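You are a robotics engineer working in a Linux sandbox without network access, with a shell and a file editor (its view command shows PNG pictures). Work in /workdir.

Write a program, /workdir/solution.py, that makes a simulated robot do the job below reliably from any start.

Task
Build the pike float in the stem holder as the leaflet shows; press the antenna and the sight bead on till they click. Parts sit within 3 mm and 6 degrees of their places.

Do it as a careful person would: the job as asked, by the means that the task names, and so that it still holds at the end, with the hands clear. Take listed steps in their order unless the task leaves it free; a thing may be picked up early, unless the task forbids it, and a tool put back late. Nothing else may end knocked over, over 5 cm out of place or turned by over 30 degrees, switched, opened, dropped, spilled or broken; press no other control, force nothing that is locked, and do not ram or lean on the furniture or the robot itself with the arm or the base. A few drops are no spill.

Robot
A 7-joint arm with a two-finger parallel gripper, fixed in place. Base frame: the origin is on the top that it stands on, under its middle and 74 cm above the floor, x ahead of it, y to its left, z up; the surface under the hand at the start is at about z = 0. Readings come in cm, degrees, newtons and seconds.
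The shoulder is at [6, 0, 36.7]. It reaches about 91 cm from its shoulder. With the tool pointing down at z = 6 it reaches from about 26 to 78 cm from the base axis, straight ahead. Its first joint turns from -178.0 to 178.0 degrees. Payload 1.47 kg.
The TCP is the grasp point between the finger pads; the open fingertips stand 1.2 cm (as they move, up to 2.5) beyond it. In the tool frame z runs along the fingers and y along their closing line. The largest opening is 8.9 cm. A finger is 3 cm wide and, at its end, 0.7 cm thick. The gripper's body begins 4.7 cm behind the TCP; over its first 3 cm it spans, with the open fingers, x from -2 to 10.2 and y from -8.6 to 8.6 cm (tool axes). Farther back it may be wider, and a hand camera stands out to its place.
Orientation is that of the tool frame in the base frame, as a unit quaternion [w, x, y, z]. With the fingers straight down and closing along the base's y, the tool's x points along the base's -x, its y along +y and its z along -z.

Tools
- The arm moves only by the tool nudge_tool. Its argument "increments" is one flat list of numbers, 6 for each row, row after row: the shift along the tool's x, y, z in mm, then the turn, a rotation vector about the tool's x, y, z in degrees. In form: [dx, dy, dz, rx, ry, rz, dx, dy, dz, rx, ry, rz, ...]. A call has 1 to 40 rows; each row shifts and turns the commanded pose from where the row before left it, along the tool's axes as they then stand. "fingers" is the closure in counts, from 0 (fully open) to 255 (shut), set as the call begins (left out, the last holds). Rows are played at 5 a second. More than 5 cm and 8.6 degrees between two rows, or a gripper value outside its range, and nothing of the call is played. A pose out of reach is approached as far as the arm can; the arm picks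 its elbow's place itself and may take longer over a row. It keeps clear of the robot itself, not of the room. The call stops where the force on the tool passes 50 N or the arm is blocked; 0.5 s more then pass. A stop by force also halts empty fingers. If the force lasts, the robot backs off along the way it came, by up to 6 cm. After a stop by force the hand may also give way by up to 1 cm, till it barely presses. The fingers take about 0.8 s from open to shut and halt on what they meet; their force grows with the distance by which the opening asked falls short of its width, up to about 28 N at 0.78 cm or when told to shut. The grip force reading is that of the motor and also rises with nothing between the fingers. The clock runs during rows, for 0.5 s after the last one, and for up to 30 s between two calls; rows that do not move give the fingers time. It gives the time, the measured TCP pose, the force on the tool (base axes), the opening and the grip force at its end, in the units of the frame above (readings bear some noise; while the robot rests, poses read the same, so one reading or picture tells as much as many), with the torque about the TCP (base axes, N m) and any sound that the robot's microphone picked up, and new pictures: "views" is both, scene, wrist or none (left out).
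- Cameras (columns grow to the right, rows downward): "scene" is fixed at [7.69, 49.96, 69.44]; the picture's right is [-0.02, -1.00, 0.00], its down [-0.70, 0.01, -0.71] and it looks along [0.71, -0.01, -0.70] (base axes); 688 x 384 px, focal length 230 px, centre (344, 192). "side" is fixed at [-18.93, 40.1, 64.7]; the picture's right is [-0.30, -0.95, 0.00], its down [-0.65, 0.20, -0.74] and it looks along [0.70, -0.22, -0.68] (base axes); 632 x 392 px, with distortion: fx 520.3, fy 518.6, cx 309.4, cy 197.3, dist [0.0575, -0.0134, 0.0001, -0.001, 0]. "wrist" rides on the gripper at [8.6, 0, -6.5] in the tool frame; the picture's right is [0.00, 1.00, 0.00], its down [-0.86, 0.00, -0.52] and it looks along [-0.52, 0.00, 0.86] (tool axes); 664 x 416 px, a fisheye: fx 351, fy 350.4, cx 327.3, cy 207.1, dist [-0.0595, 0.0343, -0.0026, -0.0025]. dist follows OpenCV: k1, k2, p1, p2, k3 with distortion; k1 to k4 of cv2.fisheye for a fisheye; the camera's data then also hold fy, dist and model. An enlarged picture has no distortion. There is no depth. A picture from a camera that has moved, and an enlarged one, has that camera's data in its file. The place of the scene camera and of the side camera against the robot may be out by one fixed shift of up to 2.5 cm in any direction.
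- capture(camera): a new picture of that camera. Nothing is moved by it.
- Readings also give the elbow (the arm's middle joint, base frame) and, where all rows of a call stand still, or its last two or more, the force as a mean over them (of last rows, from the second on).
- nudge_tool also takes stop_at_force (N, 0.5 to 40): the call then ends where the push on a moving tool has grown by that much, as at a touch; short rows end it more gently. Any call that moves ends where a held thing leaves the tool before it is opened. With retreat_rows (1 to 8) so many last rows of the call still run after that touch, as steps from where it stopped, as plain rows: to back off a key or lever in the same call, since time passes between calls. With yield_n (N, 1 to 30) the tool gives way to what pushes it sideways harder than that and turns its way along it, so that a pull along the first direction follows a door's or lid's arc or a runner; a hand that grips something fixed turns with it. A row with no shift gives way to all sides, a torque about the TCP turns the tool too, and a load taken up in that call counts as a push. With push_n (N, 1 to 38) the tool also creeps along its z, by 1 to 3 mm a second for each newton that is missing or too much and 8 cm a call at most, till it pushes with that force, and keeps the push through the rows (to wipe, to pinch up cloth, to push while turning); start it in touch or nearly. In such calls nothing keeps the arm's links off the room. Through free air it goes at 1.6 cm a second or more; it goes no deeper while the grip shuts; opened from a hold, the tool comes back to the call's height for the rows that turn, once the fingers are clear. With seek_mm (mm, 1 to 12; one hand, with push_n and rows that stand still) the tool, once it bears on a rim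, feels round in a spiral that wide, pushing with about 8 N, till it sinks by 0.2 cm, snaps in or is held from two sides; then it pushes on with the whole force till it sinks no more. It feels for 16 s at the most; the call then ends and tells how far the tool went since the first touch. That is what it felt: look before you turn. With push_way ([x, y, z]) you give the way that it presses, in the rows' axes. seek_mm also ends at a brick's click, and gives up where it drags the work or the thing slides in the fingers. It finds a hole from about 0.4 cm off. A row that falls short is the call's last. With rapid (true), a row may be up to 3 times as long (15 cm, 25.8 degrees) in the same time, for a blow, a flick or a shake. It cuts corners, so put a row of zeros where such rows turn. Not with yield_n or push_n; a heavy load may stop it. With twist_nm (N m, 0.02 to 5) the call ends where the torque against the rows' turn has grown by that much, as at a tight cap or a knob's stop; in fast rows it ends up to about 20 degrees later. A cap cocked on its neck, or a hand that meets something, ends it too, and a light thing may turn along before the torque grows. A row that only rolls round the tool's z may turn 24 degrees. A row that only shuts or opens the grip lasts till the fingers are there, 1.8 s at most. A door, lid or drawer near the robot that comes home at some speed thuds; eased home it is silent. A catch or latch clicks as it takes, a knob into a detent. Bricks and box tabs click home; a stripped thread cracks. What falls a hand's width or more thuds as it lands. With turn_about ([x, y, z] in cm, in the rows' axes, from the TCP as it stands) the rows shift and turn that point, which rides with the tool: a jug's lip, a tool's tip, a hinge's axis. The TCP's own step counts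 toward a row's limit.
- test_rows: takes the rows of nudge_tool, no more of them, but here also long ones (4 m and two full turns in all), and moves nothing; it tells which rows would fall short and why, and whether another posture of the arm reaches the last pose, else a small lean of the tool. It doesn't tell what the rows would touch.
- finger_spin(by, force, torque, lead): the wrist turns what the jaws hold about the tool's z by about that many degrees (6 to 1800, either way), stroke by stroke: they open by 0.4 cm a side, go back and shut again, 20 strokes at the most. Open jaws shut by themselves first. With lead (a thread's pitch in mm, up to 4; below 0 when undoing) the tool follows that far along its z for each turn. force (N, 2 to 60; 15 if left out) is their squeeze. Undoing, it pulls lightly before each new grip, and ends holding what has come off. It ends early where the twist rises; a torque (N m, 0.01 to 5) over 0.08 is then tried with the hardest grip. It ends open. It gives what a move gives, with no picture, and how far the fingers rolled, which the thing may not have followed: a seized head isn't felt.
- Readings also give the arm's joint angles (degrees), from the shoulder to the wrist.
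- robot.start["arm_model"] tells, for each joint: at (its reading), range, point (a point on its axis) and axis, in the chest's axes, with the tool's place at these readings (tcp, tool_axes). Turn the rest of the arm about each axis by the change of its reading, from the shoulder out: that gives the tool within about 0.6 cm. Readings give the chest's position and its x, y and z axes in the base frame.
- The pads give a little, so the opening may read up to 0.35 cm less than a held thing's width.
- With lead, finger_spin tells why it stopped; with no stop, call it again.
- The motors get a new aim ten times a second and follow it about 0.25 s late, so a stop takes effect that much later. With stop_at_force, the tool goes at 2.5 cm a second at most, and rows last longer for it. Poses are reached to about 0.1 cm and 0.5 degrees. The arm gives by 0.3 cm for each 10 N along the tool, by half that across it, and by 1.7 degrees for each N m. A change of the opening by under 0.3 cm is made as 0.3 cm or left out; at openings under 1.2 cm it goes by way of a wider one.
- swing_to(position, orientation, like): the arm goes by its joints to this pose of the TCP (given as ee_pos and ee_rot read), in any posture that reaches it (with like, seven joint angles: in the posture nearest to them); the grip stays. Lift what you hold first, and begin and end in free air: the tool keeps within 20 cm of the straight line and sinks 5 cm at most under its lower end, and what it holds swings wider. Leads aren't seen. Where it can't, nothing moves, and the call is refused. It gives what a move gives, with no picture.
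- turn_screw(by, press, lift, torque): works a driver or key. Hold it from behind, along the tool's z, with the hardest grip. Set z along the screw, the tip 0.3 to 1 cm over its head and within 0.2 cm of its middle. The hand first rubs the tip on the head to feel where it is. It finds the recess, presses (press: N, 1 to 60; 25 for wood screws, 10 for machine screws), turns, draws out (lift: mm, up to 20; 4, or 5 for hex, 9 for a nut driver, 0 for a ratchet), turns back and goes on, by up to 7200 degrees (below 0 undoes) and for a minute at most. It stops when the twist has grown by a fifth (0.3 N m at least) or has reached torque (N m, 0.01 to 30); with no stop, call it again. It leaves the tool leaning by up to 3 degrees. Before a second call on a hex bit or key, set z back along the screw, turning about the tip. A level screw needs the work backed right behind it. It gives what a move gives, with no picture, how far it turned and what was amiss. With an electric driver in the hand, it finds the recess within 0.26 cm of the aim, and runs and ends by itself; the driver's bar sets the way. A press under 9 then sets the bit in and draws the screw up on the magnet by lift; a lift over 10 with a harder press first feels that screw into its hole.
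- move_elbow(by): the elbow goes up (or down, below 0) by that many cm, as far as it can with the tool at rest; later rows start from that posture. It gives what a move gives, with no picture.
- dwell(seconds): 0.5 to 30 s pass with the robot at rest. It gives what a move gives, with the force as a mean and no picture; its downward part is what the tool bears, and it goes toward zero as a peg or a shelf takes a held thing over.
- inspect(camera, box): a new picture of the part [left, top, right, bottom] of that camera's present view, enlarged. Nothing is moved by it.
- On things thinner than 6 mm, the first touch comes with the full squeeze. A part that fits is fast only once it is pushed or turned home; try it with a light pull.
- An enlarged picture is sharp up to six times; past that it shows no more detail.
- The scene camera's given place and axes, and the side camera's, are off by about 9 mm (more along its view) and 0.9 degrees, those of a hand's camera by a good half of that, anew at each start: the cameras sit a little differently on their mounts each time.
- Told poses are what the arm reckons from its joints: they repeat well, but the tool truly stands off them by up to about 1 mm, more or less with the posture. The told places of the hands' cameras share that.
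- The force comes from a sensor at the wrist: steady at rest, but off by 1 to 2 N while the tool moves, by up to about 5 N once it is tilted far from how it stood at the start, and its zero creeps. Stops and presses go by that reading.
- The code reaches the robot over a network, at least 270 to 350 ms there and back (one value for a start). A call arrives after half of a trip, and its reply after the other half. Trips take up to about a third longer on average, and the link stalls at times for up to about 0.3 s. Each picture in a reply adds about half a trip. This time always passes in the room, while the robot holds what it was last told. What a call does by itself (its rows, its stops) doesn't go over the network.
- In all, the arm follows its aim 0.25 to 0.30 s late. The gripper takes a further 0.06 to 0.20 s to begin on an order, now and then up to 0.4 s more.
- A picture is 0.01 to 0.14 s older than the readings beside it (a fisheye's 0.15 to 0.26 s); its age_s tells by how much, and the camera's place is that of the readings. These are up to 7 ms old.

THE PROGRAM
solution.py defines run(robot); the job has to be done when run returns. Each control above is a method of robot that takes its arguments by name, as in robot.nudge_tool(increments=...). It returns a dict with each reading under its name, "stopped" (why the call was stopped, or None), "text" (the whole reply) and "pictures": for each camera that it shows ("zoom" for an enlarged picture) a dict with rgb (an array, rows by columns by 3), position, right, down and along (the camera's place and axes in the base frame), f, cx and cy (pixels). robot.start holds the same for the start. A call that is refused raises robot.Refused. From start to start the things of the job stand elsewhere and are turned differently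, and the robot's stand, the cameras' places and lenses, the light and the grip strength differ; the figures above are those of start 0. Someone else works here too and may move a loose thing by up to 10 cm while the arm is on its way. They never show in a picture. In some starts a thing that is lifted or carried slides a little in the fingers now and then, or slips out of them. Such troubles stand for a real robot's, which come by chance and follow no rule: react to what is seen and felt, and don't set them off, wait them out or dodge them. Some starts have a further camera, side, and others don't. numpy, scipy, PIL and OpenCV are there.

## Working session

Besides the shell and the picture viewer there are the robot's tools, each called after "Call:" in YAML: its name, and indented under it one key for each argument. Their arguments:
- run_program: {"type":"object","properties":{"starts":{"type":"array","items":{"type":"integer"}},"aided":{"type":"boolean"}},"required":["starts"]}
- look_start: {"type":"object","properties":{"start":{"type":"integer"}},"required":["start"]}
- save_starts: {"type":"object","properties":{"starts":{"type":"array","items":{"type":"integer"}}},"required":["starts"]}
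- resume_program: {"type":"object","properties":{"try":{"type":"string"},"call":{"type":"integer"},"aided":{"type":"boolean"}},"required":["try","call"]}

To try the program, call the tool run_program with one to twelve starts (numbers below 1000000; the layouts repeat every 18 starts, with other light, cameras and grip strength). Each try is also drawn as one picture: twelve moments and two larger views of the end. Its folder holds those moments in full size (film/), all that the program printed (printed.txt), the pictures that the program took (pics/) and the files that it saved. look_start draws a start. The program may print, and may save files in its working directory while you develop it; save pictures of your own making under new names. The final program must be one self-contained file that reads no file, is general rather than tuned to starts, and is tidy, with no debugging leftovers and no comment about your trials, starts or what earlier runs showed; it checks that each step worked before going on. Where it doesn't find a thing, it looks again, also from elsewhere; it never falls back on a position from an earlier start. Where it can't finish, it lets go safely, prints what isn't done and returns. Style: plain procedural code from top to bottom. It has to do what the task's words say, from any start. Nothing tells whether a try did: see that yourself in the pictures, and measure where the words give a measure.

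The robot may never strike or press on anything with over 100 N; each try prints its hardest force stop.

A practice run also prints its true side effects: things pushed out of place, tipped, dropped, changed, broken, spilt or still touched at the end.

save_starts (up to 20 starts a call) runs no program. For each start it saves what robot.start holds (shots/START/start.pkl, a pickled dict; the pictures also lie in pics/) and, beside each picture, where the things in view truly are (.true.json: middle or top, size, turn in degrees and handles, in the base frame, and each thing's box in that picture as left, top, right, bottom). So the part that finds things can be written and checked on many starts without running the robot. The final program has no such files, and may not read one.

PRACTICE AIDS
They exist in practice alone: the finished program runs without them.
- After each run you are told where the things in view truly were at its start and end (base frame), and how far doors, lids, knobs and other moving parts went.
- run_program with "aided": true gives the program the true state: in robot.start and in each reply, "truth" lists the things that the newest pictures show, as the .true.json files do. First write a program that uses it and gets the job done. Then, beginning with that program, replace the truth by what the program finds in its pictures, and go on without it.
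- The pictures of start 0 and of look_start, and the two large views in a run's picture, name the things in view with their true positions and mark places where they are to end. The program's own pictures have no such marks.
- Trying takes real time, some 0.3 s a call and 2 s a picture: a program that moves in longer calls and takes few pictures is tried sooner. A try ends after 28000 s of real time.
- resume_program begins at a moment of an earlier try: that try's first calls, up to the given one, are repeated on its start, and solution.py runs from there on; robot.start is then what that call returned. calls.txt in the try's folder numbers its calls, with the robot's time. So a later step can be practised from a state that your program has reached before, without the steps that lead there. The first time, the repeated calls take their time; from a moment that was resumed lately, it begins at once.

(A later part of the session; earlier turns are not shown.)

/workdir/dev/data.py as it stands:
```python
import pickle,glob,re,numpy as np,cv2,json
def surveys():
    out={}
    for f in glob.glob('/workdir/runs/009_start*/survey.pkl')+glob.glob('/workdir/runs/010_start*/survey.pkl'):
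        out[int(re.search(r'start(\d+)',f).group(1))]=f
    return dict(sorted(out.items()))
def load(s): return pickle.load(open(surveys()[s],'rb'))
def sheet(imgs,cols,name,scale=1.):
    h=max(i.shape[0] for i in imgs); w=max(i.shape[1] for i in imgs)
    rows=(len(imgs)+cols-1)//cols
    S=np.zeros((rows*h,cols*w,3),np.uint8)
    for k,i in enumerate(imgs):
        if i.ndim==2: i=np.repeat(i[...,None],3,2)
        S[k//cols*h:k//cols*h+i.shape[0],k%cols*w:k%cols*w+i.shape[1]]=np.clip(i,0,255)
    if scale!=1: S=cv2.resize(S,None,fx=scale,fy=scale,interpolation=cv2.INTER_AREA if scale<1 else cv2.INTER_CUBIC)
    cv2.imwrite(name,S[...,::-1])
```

```bash
cd /workdir/dev && cat p3_see.py p4_survey.py
```

```text
# ---------------------------------------------------------------- pictures

def learn_camera(start):
    lens = dict(start["pictures"]["wrist"])
    lens["position"] = (lens["position"] - now["position"]) @ now["axes"]
    for axis in ("right", "down", "along"):
        lens[axis] = lens[axis] @ now["axes"]
    camera.update(lens=lens, mount=np.zeros(6), bench=None)


def eye(view):
    return view["position"] + view["tool"] @ camera["mount"][:3]


def project(view, points):
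    axes = np.array([view["right"], view["down"], view["along"]]) @ turn(view["tool"] @ camera["mount"][3:]).T
    x, y, z = np.tensordot(axes, points - eye(view), (1, -1))
    if view.get("model") == "fisheye":
        radius = np.hypot(x, y) + 1e-9
        angle = np.minimum(np.arctan2(radius, z), 1.4)
        scale = angle * np.polyval([*view["dist"][::-1], 1], angle ** 2) / radius
    else:
        scale = 1 / np.maximum(z, 1e-3)
    return np.stack([view["f"] * x * scale + view["cx"], view.get("fy", view["f"]) * y * scale + view["cy"]], -1)


def sample(view, image, points):
    """The image's values at a two-dimensional array of points; NaN where they are out of view."""
    pixels = project(view, points).astype(np.float32)
    return cv2.remap(image, pixels, None, cv2.INTER_LINEAR, borderValue=(np.nan,) * 4)


def pixel_size(view, point):
    return np.linalg.norm(point - eye(view)) / view["f"]


def blurred(image, sigma):
    return cv2.GaussianBlur(image.astype(np.float32), (0, 0), sigma)


def likeness(view, colour):
    """For each pixel, from 0 to 1, how well it has the named colour."""
    low, high = np.array(COLOURS[colour], np.float32).T
    margin = np.minimum(view["tint"] - low, high - view["tint"]) / np.float32([0.04, 0.08, 0.2])
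    return np.clip(margin.min(2) + 0.5, 0, 1)


def develop(view, tool):
    """Adds a smoothed picture and its colours relative to the bench, which shadows hardly alter."""
    wide = view.get("model") == "fisheye"
    view.update(tool=tool, smooth=blurred(view["rgb"], 0.8 if wide else 1.5))
    red, green, blue = np.moveaxis(np.log(view["smooth"] + 6), 2, 0)
    tint = view["tint"] = np.dstack([red - green, blue - green, green])
    if camera["bench"] is None:
        wooden = (abs(tint[..., 0] - 0.27) < 0.2) & (abs(tint[..., 1] + 0.42) < 0.26)
        camera["bench"] = np.median(tint[wooden][:, :2], axis=0)
    tint[..., :2] -= camera["bench"]
    bench, box = likeness(view, "bench") + 1e-3, (31, 31) if wide else (301, 301)
    tint[..., 2] -= cv2.blur(green * bench, box) / cv2.blur(bench, box)
    if wide:
        rows, columns = np.indices(green.shape) / np.array(green.shape)[:, None, None]
        tint[(rows > 0.63) & (abs(columns - 0.5) > 0.15)] = np.nan  # the open fingers stand here
    return view


def capture(robot):
    return develop(robot.capture(camera="wrist")["pictures"]["wrist"], now["axes"])


def zoom(robot, point, reach):
    """An enlarged picture of what lies within reach of a point."""
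    lens, local = dict(camera["lens"], tool=np.eye(3)), (point - now["position"]) @ now["axes"]
    size = np.array(lens["rgb"].shape[1::-1])
    half = int(np.clip(reach / pixel_size(lens, local), 56, size[1] // 2 - 1))
    middle = np.clip(project(lens, local), half, size - half).astype(int)
    box = np.r_[middle - half, middle + half].tolist()
    return develop(robot.inspect(camera="wrist", box=box)["pictures"]["zoom"], now["axes"])


# ---------------------------------------------------------------- fitting shapes to pictures

def facing_frame(axis, sight):
    """Axes for a round shape: towards the camera, sideways and along the shape."""
    out = unit(sight - axis * (sight @ axis) + 1e-6 * np.roll(axis, 1))
    return np.array([out, np.cross(axis, out), axis])


def outline(shape, axis, sight):
    """Points, from the shape's centre, on the edges that a camera at sight sees, and their normals."""
    frame, profile, slopes = facing_frame(axis, sight), shape["profile"], shape["slopes"]
    far, _, high = frame @ sight
    spacing = max(shape["radius"], shape["height"] / 4) / 9
    points, tangents = [], []
    for i, (radius, height) in enumerate(profile):
        circle = heading(np.linspace(0, 360, int(np.clip(6 * radius / spacing, 16, 48)), endpoint=False))
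        beside = slopes[max(i - 1, 0):i + 1, :, None]
        seen = beside[:, 1] * (far * circle[:, 0] - radius) > beside[:, 0] * (high - height)
        circle = circle[seen.any(0) & (shape["creased"][i] | ~seen.all(0)) | (shape is HOLE)]
        points.append(radius * circle + height * UP)
        tangents.append(np.cross(UP, circle))
    grazing = (profile[:-1, 0] + slopes[:, 0] * (high - profile[:-1, 1]) / (slopes[:, 1] + 1e-9)) / far
    for i in np.flatnonzero(abs(grazing) < 1):
        count = int(np.ceil(np.linalg.norm(profile[i + 1] - profile[i]) / spacing))
        line = np.linspace(profile[i], profile[i + 1], 2 * count + 1)[1::2]
        for side in heading(np.degrees(np.arccos(grazing[i])) * np.array([-1, 1])):
            points.append(line @ [side, UP])
            tangents.append(np.tile(slopes[i] @ [side, UP], (count, 1)))
    points, tangents = np.concatenate(points) @ frame, np.concatenate(tangents) @ frame
    return points, unit(np.cross(points - sight, tangents))


def surfaces(shape, axis, sight):
    """For each colour of the shape, points on it that face a camera at sight."""
    frame, circle, painted = facing_frame(axis, sight), heading(np.arange(0.0, 360, 24)), {}
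    for i, paint in enumerate(shape["paints"]):
        start, end = shape["profile"][i:i + 2]
        normals = (circle * shape["slopes"][i, 1] - UP * shape["slopes"][i, 0]) @ frame
        for radius, height in np.linspace(start, end, 2 * int(np.linalg.norm(end - start)) + 3)[1::2] if paint else []:
            points = (circle * radius + UP * height) @ frame
            painted.setdefault(paint, []).extend(points[np.sum(unit(sight - points) * normals, 1) > 0.22])
    return {paint: np.array(points) for paint, points in painted.items() if points}


def nearest_edges(view, points, normals, window):
    """How far along each normal the picture has an edge, and how clear that edge is (0 to 1)."""
    pixel = pixel_size(view, points.mean(0))
    offsets = pixel * np.arange(-int(2.5 * window / pixel) - 3, int(2.5 * window / pixel) + 4)
    lines = sample(view, view["smooth"], points[:, None] + normals[:, None] * offsets[:, None])
    slope = np.nan_to_num(np.linalg.norm(np.gradient(lines, axis=1), axis=2))
    best = np.argmax((slope * np.exp(-0.5 * (offsets / window) ** 2))[:, 1:-1], axis=1) + 1
    before, peak, after = (slope[np.arange(len(best)), best + i] for i in (-1, 0, 1))
    fraction = np.clip((before - after) / (2 * (before - 2 * peak + after) - 1e-9), -1, 1)
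    return offsets[best] + pixel * fraction, peak / (peak + 2.5)


def refine(shape, views, centre, axis, reach, play):
    """Pulls a pose onto the pictures' edges; play is how far it may shift (x, y, z) and lean.

    Returns the pose and the share of the outline that the pictures bear out.
    """
    first_centre, first_axis = centre, axis
    looseness = np.r_[play[:3], np.radians([play[3]] * 3)]
    finest = max(0.025, 0.8 * pixel_size(views[0], centre))
    for window in np.r_[np.geomspace(max(reach, finest), finest, 10), finest, finest]:
        rows = [np.diag(2 * window / looseness)]
        gaps = [rows[0] @ np.r_[first_centre - centre, np.cross(axis, first_axis)]]
        support = []
        for view in views:
            points, normals = outline(shape, axis, eye(view) - centre)
            gap, clear = nearest_edges(view, centre + points, normals, window)
            weight = clear / np.sqrt(1 + (gap / window) ** 2)
            rows.append(np.c_[normals, np.cross(points, normals)] * weight[:, None])
            gaps.append(gap * weight)
            support.append(np.mean(weight > 0.4))
        step = np.linalg.lstsq(np.vstack(rows), np.concatenate(gaps), rcond=None)[0]
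        centre, axis = centre + step[:3], turn(np.degrees(step[3:])) @ axis
    return centre, axis, np.mean(support)


def cue_maps(shape, view, sigma):
    """Pictures of where the view has edges and where it has each of the shape's colours."""
    logarithm = np.log(blurred(view["rgb"], max(sigma, 1)) + 10)
    edges = max(sigma, 1) * np.linalg.norm(np.concatenate(np.gradient(logarithm, axis=(0, 1)), 2), axis=2)
    maps = {paint: blurred(likeness(view, paint), sigma) for paint in set(shape["paints"]) - {None}}
    return edges / (edges + 0.12), maps


def rate(shape, view, cues, centres, axis):
    """For each of the centres, how much edge lies on the outline and how well the colours agree."""
    def mean(image, points):
        return np.nan_to_num(sample(view, image, centres[:, None] + points)).mean(1)

    sight = eye(view) - centres.mean(0)
    colours = [mean(cues[1][paint], points) for paint, points in surfaces(shape, axis, sight).items()]
    return mean(cues[0], outline(shape, axis, sight)[0]), np.mean(colours or [np.ones(len(centres))], axis=0)


def match(shape, views, poses, offsets, play):
    """The best fit of a shape near any of the poses: its centre, its axis and a score from 0 to 1."""
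    offsets = offsets.reshape(-1, 3)
    step = np.linalg.norm(offsets[1] - offsets[0])
    cues = [cue_maps(shape, view, 0.4 * step / pixel_size(view, poses[0][0])) for view in views]
    trials = []
    for centre, axis in poses:
        edges, colours = np.mean([rate(shape, *seen, centre + offsets, axis) for seen in zip(views, cues)], axis=0)
        merit = edges * (colours + 0.3)
        trials.append((merit.max(), centre + offsets[merit.argmax()], axis))
    fits = []
    cues = [cue_maps(shape, view, 0.5) for view in views]
    for _, centre, axis in sorted(trials, key=lambda trial: -trial[0])[:4]:
        leaning = play if abs(axis[2]) > 0.99 else [*play[:3], max(play[3], 10)]
        centre, axis, support = refine(shape, views, centre, axis, step, leaning)
        colours = np.mean([rate(shape, *seen, centre[None], axis)[1] for seen in zip(views, cues)])
        fits.append((centre, axis, support * colours))
    return max(fits, key=lambda fit: fit[2])


def match_resting(part, views, spot):
    """Fits a part near a spot in each of the ways in which it can rest on the bench or on something flat."""
    axes = []
    for tilt in part["tilts"]:
        yaws = [0] if tilt in (0, 180) else range(0, 180 if part.get("reversible") else 360, 20)
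        axes += [np.sin(np.radians(tilt)) * heading(yaw) + np.cos(np.radians(tilt)) * UP for yaw in yaws]
    poses = [(at_height(spot, floor + rest_height(part, axis)), axis) for axis in axes for floor in (0, BOARD_TOP)]
    offsets = square_grid(3.2, 19) if part is BELLY else square_grid(1.4, 15)
    return match(part, views, poses, offsets, [1, 1, 0.5, 0.3])


# ---------------------------------------------------------------- surveying the bench

def around(image, inner, outer):
    """The mean of a map over the ring between two radii around each cell."""
    cells = int(outer / CELL) + 1
    distance = np.linalg.norm(square_grid(cells * CELL, 2 * cells + 1), axis=2)
    kernel = ((distance >= inner) & (distance <= outer)).astype(np.float32)
    return cv2.filter2D(np.nan_to_num(image), -1, kernel / kernel.sum())


def peaks(score, grid, least):
    """The places of a map's distinct peaks, the highest first."""
    found = (score == ndimage.maximum_filter(score, int(4 / CELL))) & (score > max(least, 0.4 * score.max()))
    DBG[:]=np.sort(score[found])[::-1]
    return grid[found][np.argsort(-score[found])]


def bench_grid(middle):
    return at_height(middle, 0) + square_grid(CELL * (MAP_CELLS - 1) / 2, MAP_CELLS)


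def holder_spot(views):
    """The place that looks most like a small dark-wood block with a hole in it and grey tabs beside it."""
    grid = bench_grid(np.mean([eye(view) + 25 * view["along"] for view in views], axis=0)) + UP * HOLDER_TOP
    total = count = 0
    for view in views:
        cues = np.dstack([likeness(view, "dark wood"), likeness(view, "grey"), view["tint"][..., 2]])
        wood, grey, light = np.moveaxis(sample(view, cues, grid), 2, 0)
        block = np.maximum(around(wood, 1.2, 2.7) - around(wood, 4.8, 6.0), 0) * (around(grey, 5.5, 7.0) < 0.3)
        hole = np.clip(around(light, 1.0, 2.0) - around(light, 0, 0.45), 0, 1)
        total += ndimage.maximum_filter(block * hole * np.clip(around(grey, 3.3, 5.2) / 0.1, 0.4, 1), 5)
        count += np.isfinite(wood)
    return peaks(blurred(total / (count + 0.5), 2), grid, 0.06)[:1]


def calibrate(views, spot):
    """Finds the holder's hole and the camera's true mount from pictures of the hole taken from all sides."""
    sightings = []
    for view in views:
        centre, _, score = match(HOLE, [view], [(spot, UP)], square_grid(2.0, 33), [1, 1, 0.001, 0.01])
        if score > 0.6:
            sightings.append((view, project(view, centre)))

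    def misses(unknowns):
        camera["mount"], hole = unknowns[:6], at_height(unknowns[6:], HOLDER_TOP)
        gaps = [(project(view, hole) - pixel) * pixel_size(view, hole) / 0.02 for view, pixel in sightings]
        return np.concatenate(gaps + [unknowns[:6] / 0.45])

    solution = least_squares(misses, np.r_[np.zeros(6), spot[:2]], loss="cauchy", f_scale=3).x
    if np.sum(abs(misses(solution)[:-6]) < 5) < 14:
        camera["mount"] = np.zeros(6)
        return None
    return at_height(solution[6:], HOLDER_TOP)


def carve(view):
    """Clears from the obstacle map all the space through which the view sees the bench."""
    bench = likeness(view, "bench")
    low = np.maximum(bench, likeness(view, "dark wood"))
    for solid, level in zip(world["solid"], LEVELS):
        solid &= ~(sample(view, low if level > HOLDER_TOP else bench, world["grid"] + UP * level) > 0.7)


def part_spots(part):
    """Places where the survey pictures show a blob of the part's colour and size with wood around it."""
    radius, heights = part["radius"], [0.75 * part["height"]]
    if part is STEM:
        radius, heights = 0.25, [6, 9, 12, 15]
    elif part is ANTENNA:
        heights = [2, 4.5, 5.5]
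    total = count = 0
    for view in world["views"]:
        wood = np.maximum(likeness(view, "bench"), likeness(view, "dark wood"))
        cues = np.dstack([np.max([likeness(view, colour) for colour in part["colours"]], axis=0), wood])
        for height in heights:
            colour, plain = np.moveaxis(sample(view, cues, world["grid"] + UP * height), 2, 0)
            blob = around(colour, 0.3 * (radius > 0.65), radius) - around(colour, radius + 0.3, radius + 0.8)
            total += np.maximum(blob, 0) * around(plain, radius + 0.6, radius + 1.6) ** 2
            count += np.isfinite(colour)
    off_holder = np.linalg.norm(world["grid"] - at_height(world["holder"], 0), axis=2) > 3.2
    return peaks(blurred(total / (count + len(heights)), 1) * off_holder, world["grid"], 0.04)


def map_bench(views):
    """Builds the obstacle map from survey pictures and notes where the loose parts seem to be."""
    world.update(views=views, grid=bench_grid(world["holder"]),
                 solid=np.ones((len(LEVELS), MAP_CELLS, MAP_CELLS), bool), spots={}, poses={})
    for view in views:
        carve(view)
    for part in PARTS[world["built"]:]:
        spots = world["spots"][part["name"]] = part_spots(part)[:4]
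        if len(spots):
            seeing = [view for view in views if np.isfinite(sample(view, view["tint"], spots[None, :1])).all()]
            nearest = sorted(seeing, key=lambda view: pixel_size(view, spots[0]))[:4]
            if nearest:
                world["poses"][part["name"]] = match_resting(part, nearest, spots[0])[:2]
```

```bash
cd /workdir/dev && cat off.py collect.py; ls /workdir/runs | head -80; cat /workdir/solution.py | head -150
```

```text
from data import *
exec(''.join(open(f'/workdir/dev/{f}.py').read() for f in ('p1_head','p2_move','p3_see','p4_survey')))
import time
np.set_printoptions(suppress=True,linewidth=200,precision=2)
from holders import HOLDERS
NAMES=dict(zip([p['name'] for p in PARTS],['float stem']+[p['name'] for p in PARTS[1:]]))
def closes(s):
    out,T,H=pickle.load(open(glob.glob(f'/workdir/runs/011_start{s}/close.pkl')[0],'rb'))
    camera.update(mount=np.zeros(6),bench=None)
    for tag,v,P in out: develop(v,v['tool'])
    return out,T,H
def draw(part,v,c,a,im=None):
    im=v['rgb'].copy() if im is None else im; P,n=outline(part,a,eye(v)-c)
    for u in project(v,c+P): cv2.circle(im,tuple(int(x*16) for x in u),16,(0,255,255),-1,cv2.LINE_AA,4)
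    return im
DBG=[]
def old(s):
    v,T,H=load(s); H=np.array(HOLDERS[tuple(T['float stem']['centre'][:2])])
    camera.update(mount=np.zeros(6),bench=None)
    vs=[develop(pic,R) for pic,p,R,_ in v]
    return vs,T,H
def dist(sp,c): return ' '.join('%.0f:%.2f'%(d,x) for d,x in zip(np.linalg.norm(sp[:3,:2]-c[:2],axis=1),DBG))
def run(robot):
    import pickle
    note(robot.start); load_arm(robot.start)
    T={t['name']:t for t in robot.start['truth']}
    H=np.array(HOLDERS[min(HOLDERS,key=lambda k:np.linalg.norm(np.array(k)-T['float stem']['centre'][:2]))])
    J=np.array([6.,0]); out=[]
    dirv=lambda y:np.array([np.cos(np.radians(y)),np.sin(np.radians(y))])
    d=S['p'][:2]-J
    goto(robot,[*(J+d/np.linalg.norm(d)*32),40])
    def sw(p,R):
        q,ok=ik(p,R)
        if not ok: return False
        r=note(robot.swing_to(position=[float(v) for v in p],orientation=[float(v) for v in R_quat(R)],like=[float(v) for v in q]))
        for t in r.get('truth',[]): T[t['name']]=t
        return True
    def keep(tag,pic,P=None):
        pic['tool']=S['R']; pic['tcp']=S['p']; out.append((tag,pic,P))
    def cap(tag):
        r=robot.capture(camera='wrist'); keep(tag,r['pictures']['wrist'])
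        for t in r.get('truth',[]): T[t['name']]=t
    def zoom(tag,P,size):
        cam=S['p']+S['R']@[8.6,0,-6.5]
        keep(tag,zoom_at(robot,P,max(56,351*size/np.linalg.norm(cam-P))),P)
    d=S['p'][:2]-J; az0=np.degrees(np.arctan2(d[1],d[0]))
    for y in (45,-45):
        sw([*(J+dirv(az0)*32),40],down(az0+y,0)); cap('first')
    az=np.degrees(np.arctan2(*(H-J)[::-1]))
    for y,fw,side,z,pitch in [(45,-6,9,31,0),(135,-6,-9,31,0),(225,-6,9,31,0),(315,-6,-9,31,0),(315,9,0,31,-8),(225,9,0,31,-8),(135,9,0,31,-8),(45,9,0,31,-8)]:
        if sw([*(H+fw*dirv(az+y)+side*dirv(az+y+90)),z],down(az+y,pitch)):
            cap('survey'); zoom('hole',np.array([*H,3]),4.5)
    for y in (45,135,225,315):
        if sw([*(H-2*dirv(az+y)),20],down(az+y,0)): zoom('hole',np.array([*H,3]),4.5)
    for n in ['float stem','small steel ring','large brass ring','balsa belly','black band','orange crown','white collar','lime antenna','red sight bead']:
        for k in (-1,1):
            c=np.array(T[n]['centre']); size=np.linalg.norm(T[n]['size'])/2+1
            a=np.degrees(np.arctan2(*(c[:2]-H)[::-1])); ac=np.degrees(np.arctan2(*(c[:2]-J)[::-1]))
            for y,dd,pitch in [(a+k*35,10,0),(ac+k*35,10,0),(ac+k*35,15,15)]:
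                if sw([*(c[:2]-dd*dirv(y)),29],down(y,pitch)):
                    cap('near '+n); c=np.array(T[n]['centre']); zoom(n,c,size); out[-1][1]['truth']=dict(T[n]); break
    pickle.dump((out,T,H),open('close.pkl','wb'))
002_start1
003_start10
004_start10
006_start10
007_start10
008_start10
009_start0
009_start1
009_start11
009_start12
009_start2
009_start3
009_start4
009_start5
009_start6
009_start7
009_start8
009_start9
010_start10
010_start13
010_start14
010_start15
010_start16
010_start17
011_start19
011_start21
011_start22
011_start27
011_start30
011_start32
import numpy as np, cv2
from scipy.spatial.transform import Rotation as Rot
S={}
def quat_R(q): return Rot.from_quat([q[1],q[2],q[3],q[0]]).as_matrix()
def R_quat(R):
    q=Rot.from_matrix(R).as_quat(); return [q[3],q[0],q[1],q[2]]
def down(yaw,pitch=0.):
    return Rot.from_euler('z',yaw,degrees=True).as_matrix()@Rot.from_euler('y',-pitch,degrees=True).as_matrix()@np.diag([-1.,1,-1])
def note(r):
    if 'ee_pos' in r:
        S['p']=np.array(r['ee_pos'],float); S['R']=quat_R(r['ee_rot']); S['r']=r
    return r
def rows_to(p0,R0,p1,R1,step=4.0,turn=8.0):
    rv=Rot.from_matrix(R0.T@R1).as_rotvec()
    n=max(1,int(np.ceil(max(np.linalg.norm(p1-p0)/step,np.degrees(np.linalg.norm(rv))/turn))))
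    rows=[];R=R0
    for i in range(n):
        rows.append(list(R.T@(p1-p0)/n*10)+list(np.degrees(rv)/n))
        R=R@Rot.from_rotvec(rv/n).as_matrix()
    return rows
def goto(robot,p,R=None,step=4.0,**kw):
    R=S['R'] if R is None else R
    rows=rows_to(S['p'],S['R'],np.array(p,float),R,step)
    for i in range(0,len(rows),40):
        r=note(robot.nudge_tool(increments=[float(v) for row in rows[i:i+40] for v in row],**kw))
    return r
def brief(r,tag=''):
    print(tag,'|',r['text'].replace('\n','; '))

def load_arm(start):
    m=start['arm_model']
    S['at']=np.array(m['at']); S['range']=np.array(m['range'])
    S['point']=np.array(m['point'])+start['chest position']; S['axis']=np.array(m['axis'])
    S['axis']/=np.linalg.norm(S['axis'],axis=1)[:,None]
    S['tcp']=np.array(m['tcp'])+start['chest position']; S['tool']=Rot.from_matrix(np.array(m['tool_axes']).T).as_matrix()
def fk(q):
    R=np.eye(3);t=np.zeros(3);P=[];A=[]
    turns=Rot.from_rotvec(S['axis']*np.radians(q-S['at'])[:,None]).as_matrix()
    for i in range(7):
        P.append(R@S['point'][i]+t);A.append(R@S['axis'][i])
        R=R@turns[i]; t=P[-1]-R@S['point'][i]
    return R@S['tcp']+t,R@S['tool'],np.array(P),np.array(A)
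def ik(p,R,q0=None,j3=0.):
    p=np.array(p,float)
    az=np.degrees(np.arctan2(p[1],p[0]-6))
    if q0 is None:
        q0=np.array([az,10,j3,100,0,70,0.])
        _,R0,_,_=fk(q0)
        rel=R0.T@R
        q0[6]=np.degrees(np.arctan2(rel[1,0]-rel[0,1],rel[0,0]+rel[1,1]))
    q=np.array(q0,float); free=[0,1,3,4,5,6]
    for it in range(60):
        t,Rt,P,A=fk(q)
        e=np.r_[p-t,30*Rot.from_matrix(R@Rt.T).as_rotvec()]
        if np.linalg.norm(e)<1e-3: break
        J=np.r_[np.cross(A,t-P).T,30*A.T][:,free]
        d=np.linalg.solve(J.T@J+1*np.eye(6),J.T@e)
        q[free]+=np.degrees(d)*min(1,.4/np.abs(d).max())
    q[6]=(q[6]+180)%360-180
    ok=np.linalg.norm(e)<.05 and (q>S['range'][:,0]).all() and (q<S['range'][:,1]).all()
    return q,ok
def swing(robot,p,R):
    q,ok=ik(p,R)
    q=np.clip(q,S['range'][:,0],S['range'][:,1])
    r=note(robot.swing_to(position=[float(v) for v in p],orientation=[float(v) for v in R_quat(R)],like=[float(v) for v in q]))
    print('swing',np.round(p,2),'want',np.round(q,1),ok,'got',r['joint angles'],r['ee_pos'],'t',r['clock'],r['stopped'])
    return r
def fingers(robot,c,n=1,**kw):
    return note(robot.nudge_tool(increments=[0.]*6*n,fingers=int(c),**kw))
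def short(r,tag=''):
    extra=[l for l in r['text'].split('\n') if not l.startswith(('clock','ee_','ft_force','moment','opening','finger_force','joint angles','elbow','joints allow','chest'))]
    print(tag,'t',r['clock'],'p',r['ee_pos'],'F',r['ft_force'],'M',r['moment'],'op',r['opening'],r['finger_force'],r['stopped'],extra)
def truth(r,name):
    for t in r['truth']:
        if t['name']==name: return t

def project(pic,P):
    P=np.asarray(P,float)
    c=(P-pic['position'])@np.array([pic['right'],pic['down'],pic['along']]).T
    x,y,z=c[...,0],c[...,1],c[...,2]
    if pic.get('model')=='fisheye':
        r=np.hypot(x,y)+1e-12; th=np.arctan2(r,z); k=pic['dist']; t2=th*th
        s=th*(1+t2*(k[0]+t2*(k[1]+t2*(k[2]+t2*k[3]))))/r
        a,b=x*s,y*s
    else:
        a,b=x/z,y/z
        if pic.get('model')=='radial':
            k=pic['dist']; r2=a*a+b*b; s=1+r2*(k[0]+r2*(k[1]+r2*k[4]))
            a,b=a*s+2*k[2]*a*b+k[3]*(r2+2*a*a),b*s+k[2]*(r2+2*b*b)+2*k[3]*a*b
    return np.stack([pic['f']*a+pic['cx'],pic.get('fy',pic['f'])*b+pic['cy']],-1)
def zoom_at(robot,P,half,name=None):
    R=S['R']
    cam=dict(robot.start['pictures']['wrist']) if 'wrist0' not in S else dict(S['wrist0'])
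    cam.update(position=S['p']+R@[8.6,0,-6.5],right=R@[0,1,0],down=R@[-.856,0,-.517],along=R@[-.517,0,.856])
    u,v=project(cam,P)
    box=[int(max(0,u-half)),int(max(0,v-half)),int(min(664,u+half)),int(min(416,v+half))]
    pic=robot.inspect(camera='wrist',box=box)['pictures']['zoom']
    if name:
        import pickle
        pickle.dump((pic,S['p'],S['R']),open(name+'.pkl','wb'))
        cv2.imwrite('z_'+name+'.png',pic['rgb'][...,::-1])
    return pic

def circle(r,z=0.,n=48):
    a=np.arange(n)*2*np.pi/n
    return np.stack([r*np.cos(a),r*np.sin(a),np.full(n,z)],1),np.stack([-np.sin(a),np.cos(a),0*a],1)
def sample(img,uv):
    sh=uv.shape[:-1]
    u=uv.reshape(-1,uv.shape[-2],2).astype(np.float32)
    return cv2.remap(img,u[...,0],u[...,1],cv2.INTER_LINEAR,borderMode=cv2.BORDER_REPLICATE).reshape(*sh,-1)
def logimg(pic,s):
    return np.log(cv2.GaussianBlur(pic['rgb'].astype(np.float32),(0,0),s)+8)
def match(pic,pts,tan,c,span,axes=np.eye(3)[:2],fine=0.005):
    c=np.array(c,float)
    px=pic['f']/np.linalg.norm(c-pic['position'])
    step=span/10
    while True:
        g=np.arange(-10,11)*step if step==span/10 else np.arange(-4,5)*step
        off=np.stack(np.meshgrid(*[g]*len(axes)),-1).reshape(-1,len(axes))@axes
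        s=max(1.2,step*px*.6)
        L=logimg(pic,s)
        t=project(pic,c+pts+.01*tan)-project(pic,c+pts); t/=np.linalg.norm(t,axis=1)[:,None]
        n=t[:,::-1]*[1,-1]*s
        uv=project(pic,c+off[:,None]+pts)
        e=np.linalg.norm(sample(L,uv+n)-sample(L,uv-n),axis=-1)
        sc=(e/(e+.25)).mean(1)
        c=c+off[sc.argmax()]
        if step<=fine: return c,sc.max()
        step/=3

def settle(robot,p,R,tol=.04,n=5):
    for i in range(n):
        if np.linalg.norm((S['p']-p)[:2])<tol: break
        goto(robot,p,R)
    print('   settled',i,np.round(S['p']-p,2))
def width(robot,w,**kw):
    return fingers(robot,round(255*(1-w/8.88)),**kw)
HOLDERS={(24.7, 26.3): [36.45, 26.65], (14.0, -37.3): [16.7, -46.35], (37.3, 21.6): [51.5, 26.7], (44.3, 18.3): [56.55, 21.6], (26.0, 24.9): [36.4, 26.75], (26.4, -36.5): [26.65, -46.4], (35.7, 20.6): [46.55, 21.75], (35.3, 17.2): [46.45, 26.75], (22.9, 24.0): [36.45, 26.65], (44.0, 22.2): [56.45, 26.75], (29.0, 22.2): [41.45, 26.75], (28.1, 21.1): [41.5, 26.6], (40.9, -5.0): [51.57, -14.1], (10.4, -33.2): [16.7, -46.5], (32.0, 22.9): [46.4, 26.7], (22.8, 20.0): [36.6, 26.6], (38.0, 15.8): [51.35, 21.75], (28.5, 22.1): [41.5, 26.65]}
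def run(robot):
    import pickle
    note(robot.start); load_arm(robot.start)
    T={t['name']:t for t in robot.start['truth']}
    H=np.array(HOLDERS[min(HOLDERS,key=lambda k:np.linalg.norm(np.array(k)-T['float stem']['centre'][:2]))])
    J=np.array([6.,0]); out=[]
    dirv=lambda y:np.array([np.cos(np.radians(y)),np.sin(np.radians(y))])
    d=S['p'][:2]-J
    goto(robot,[*(J+d/np.linalg.norm(d)*32),40])
    def sw(p,R):
        q,ok=ik(p,R)
        if not ok: return False
```

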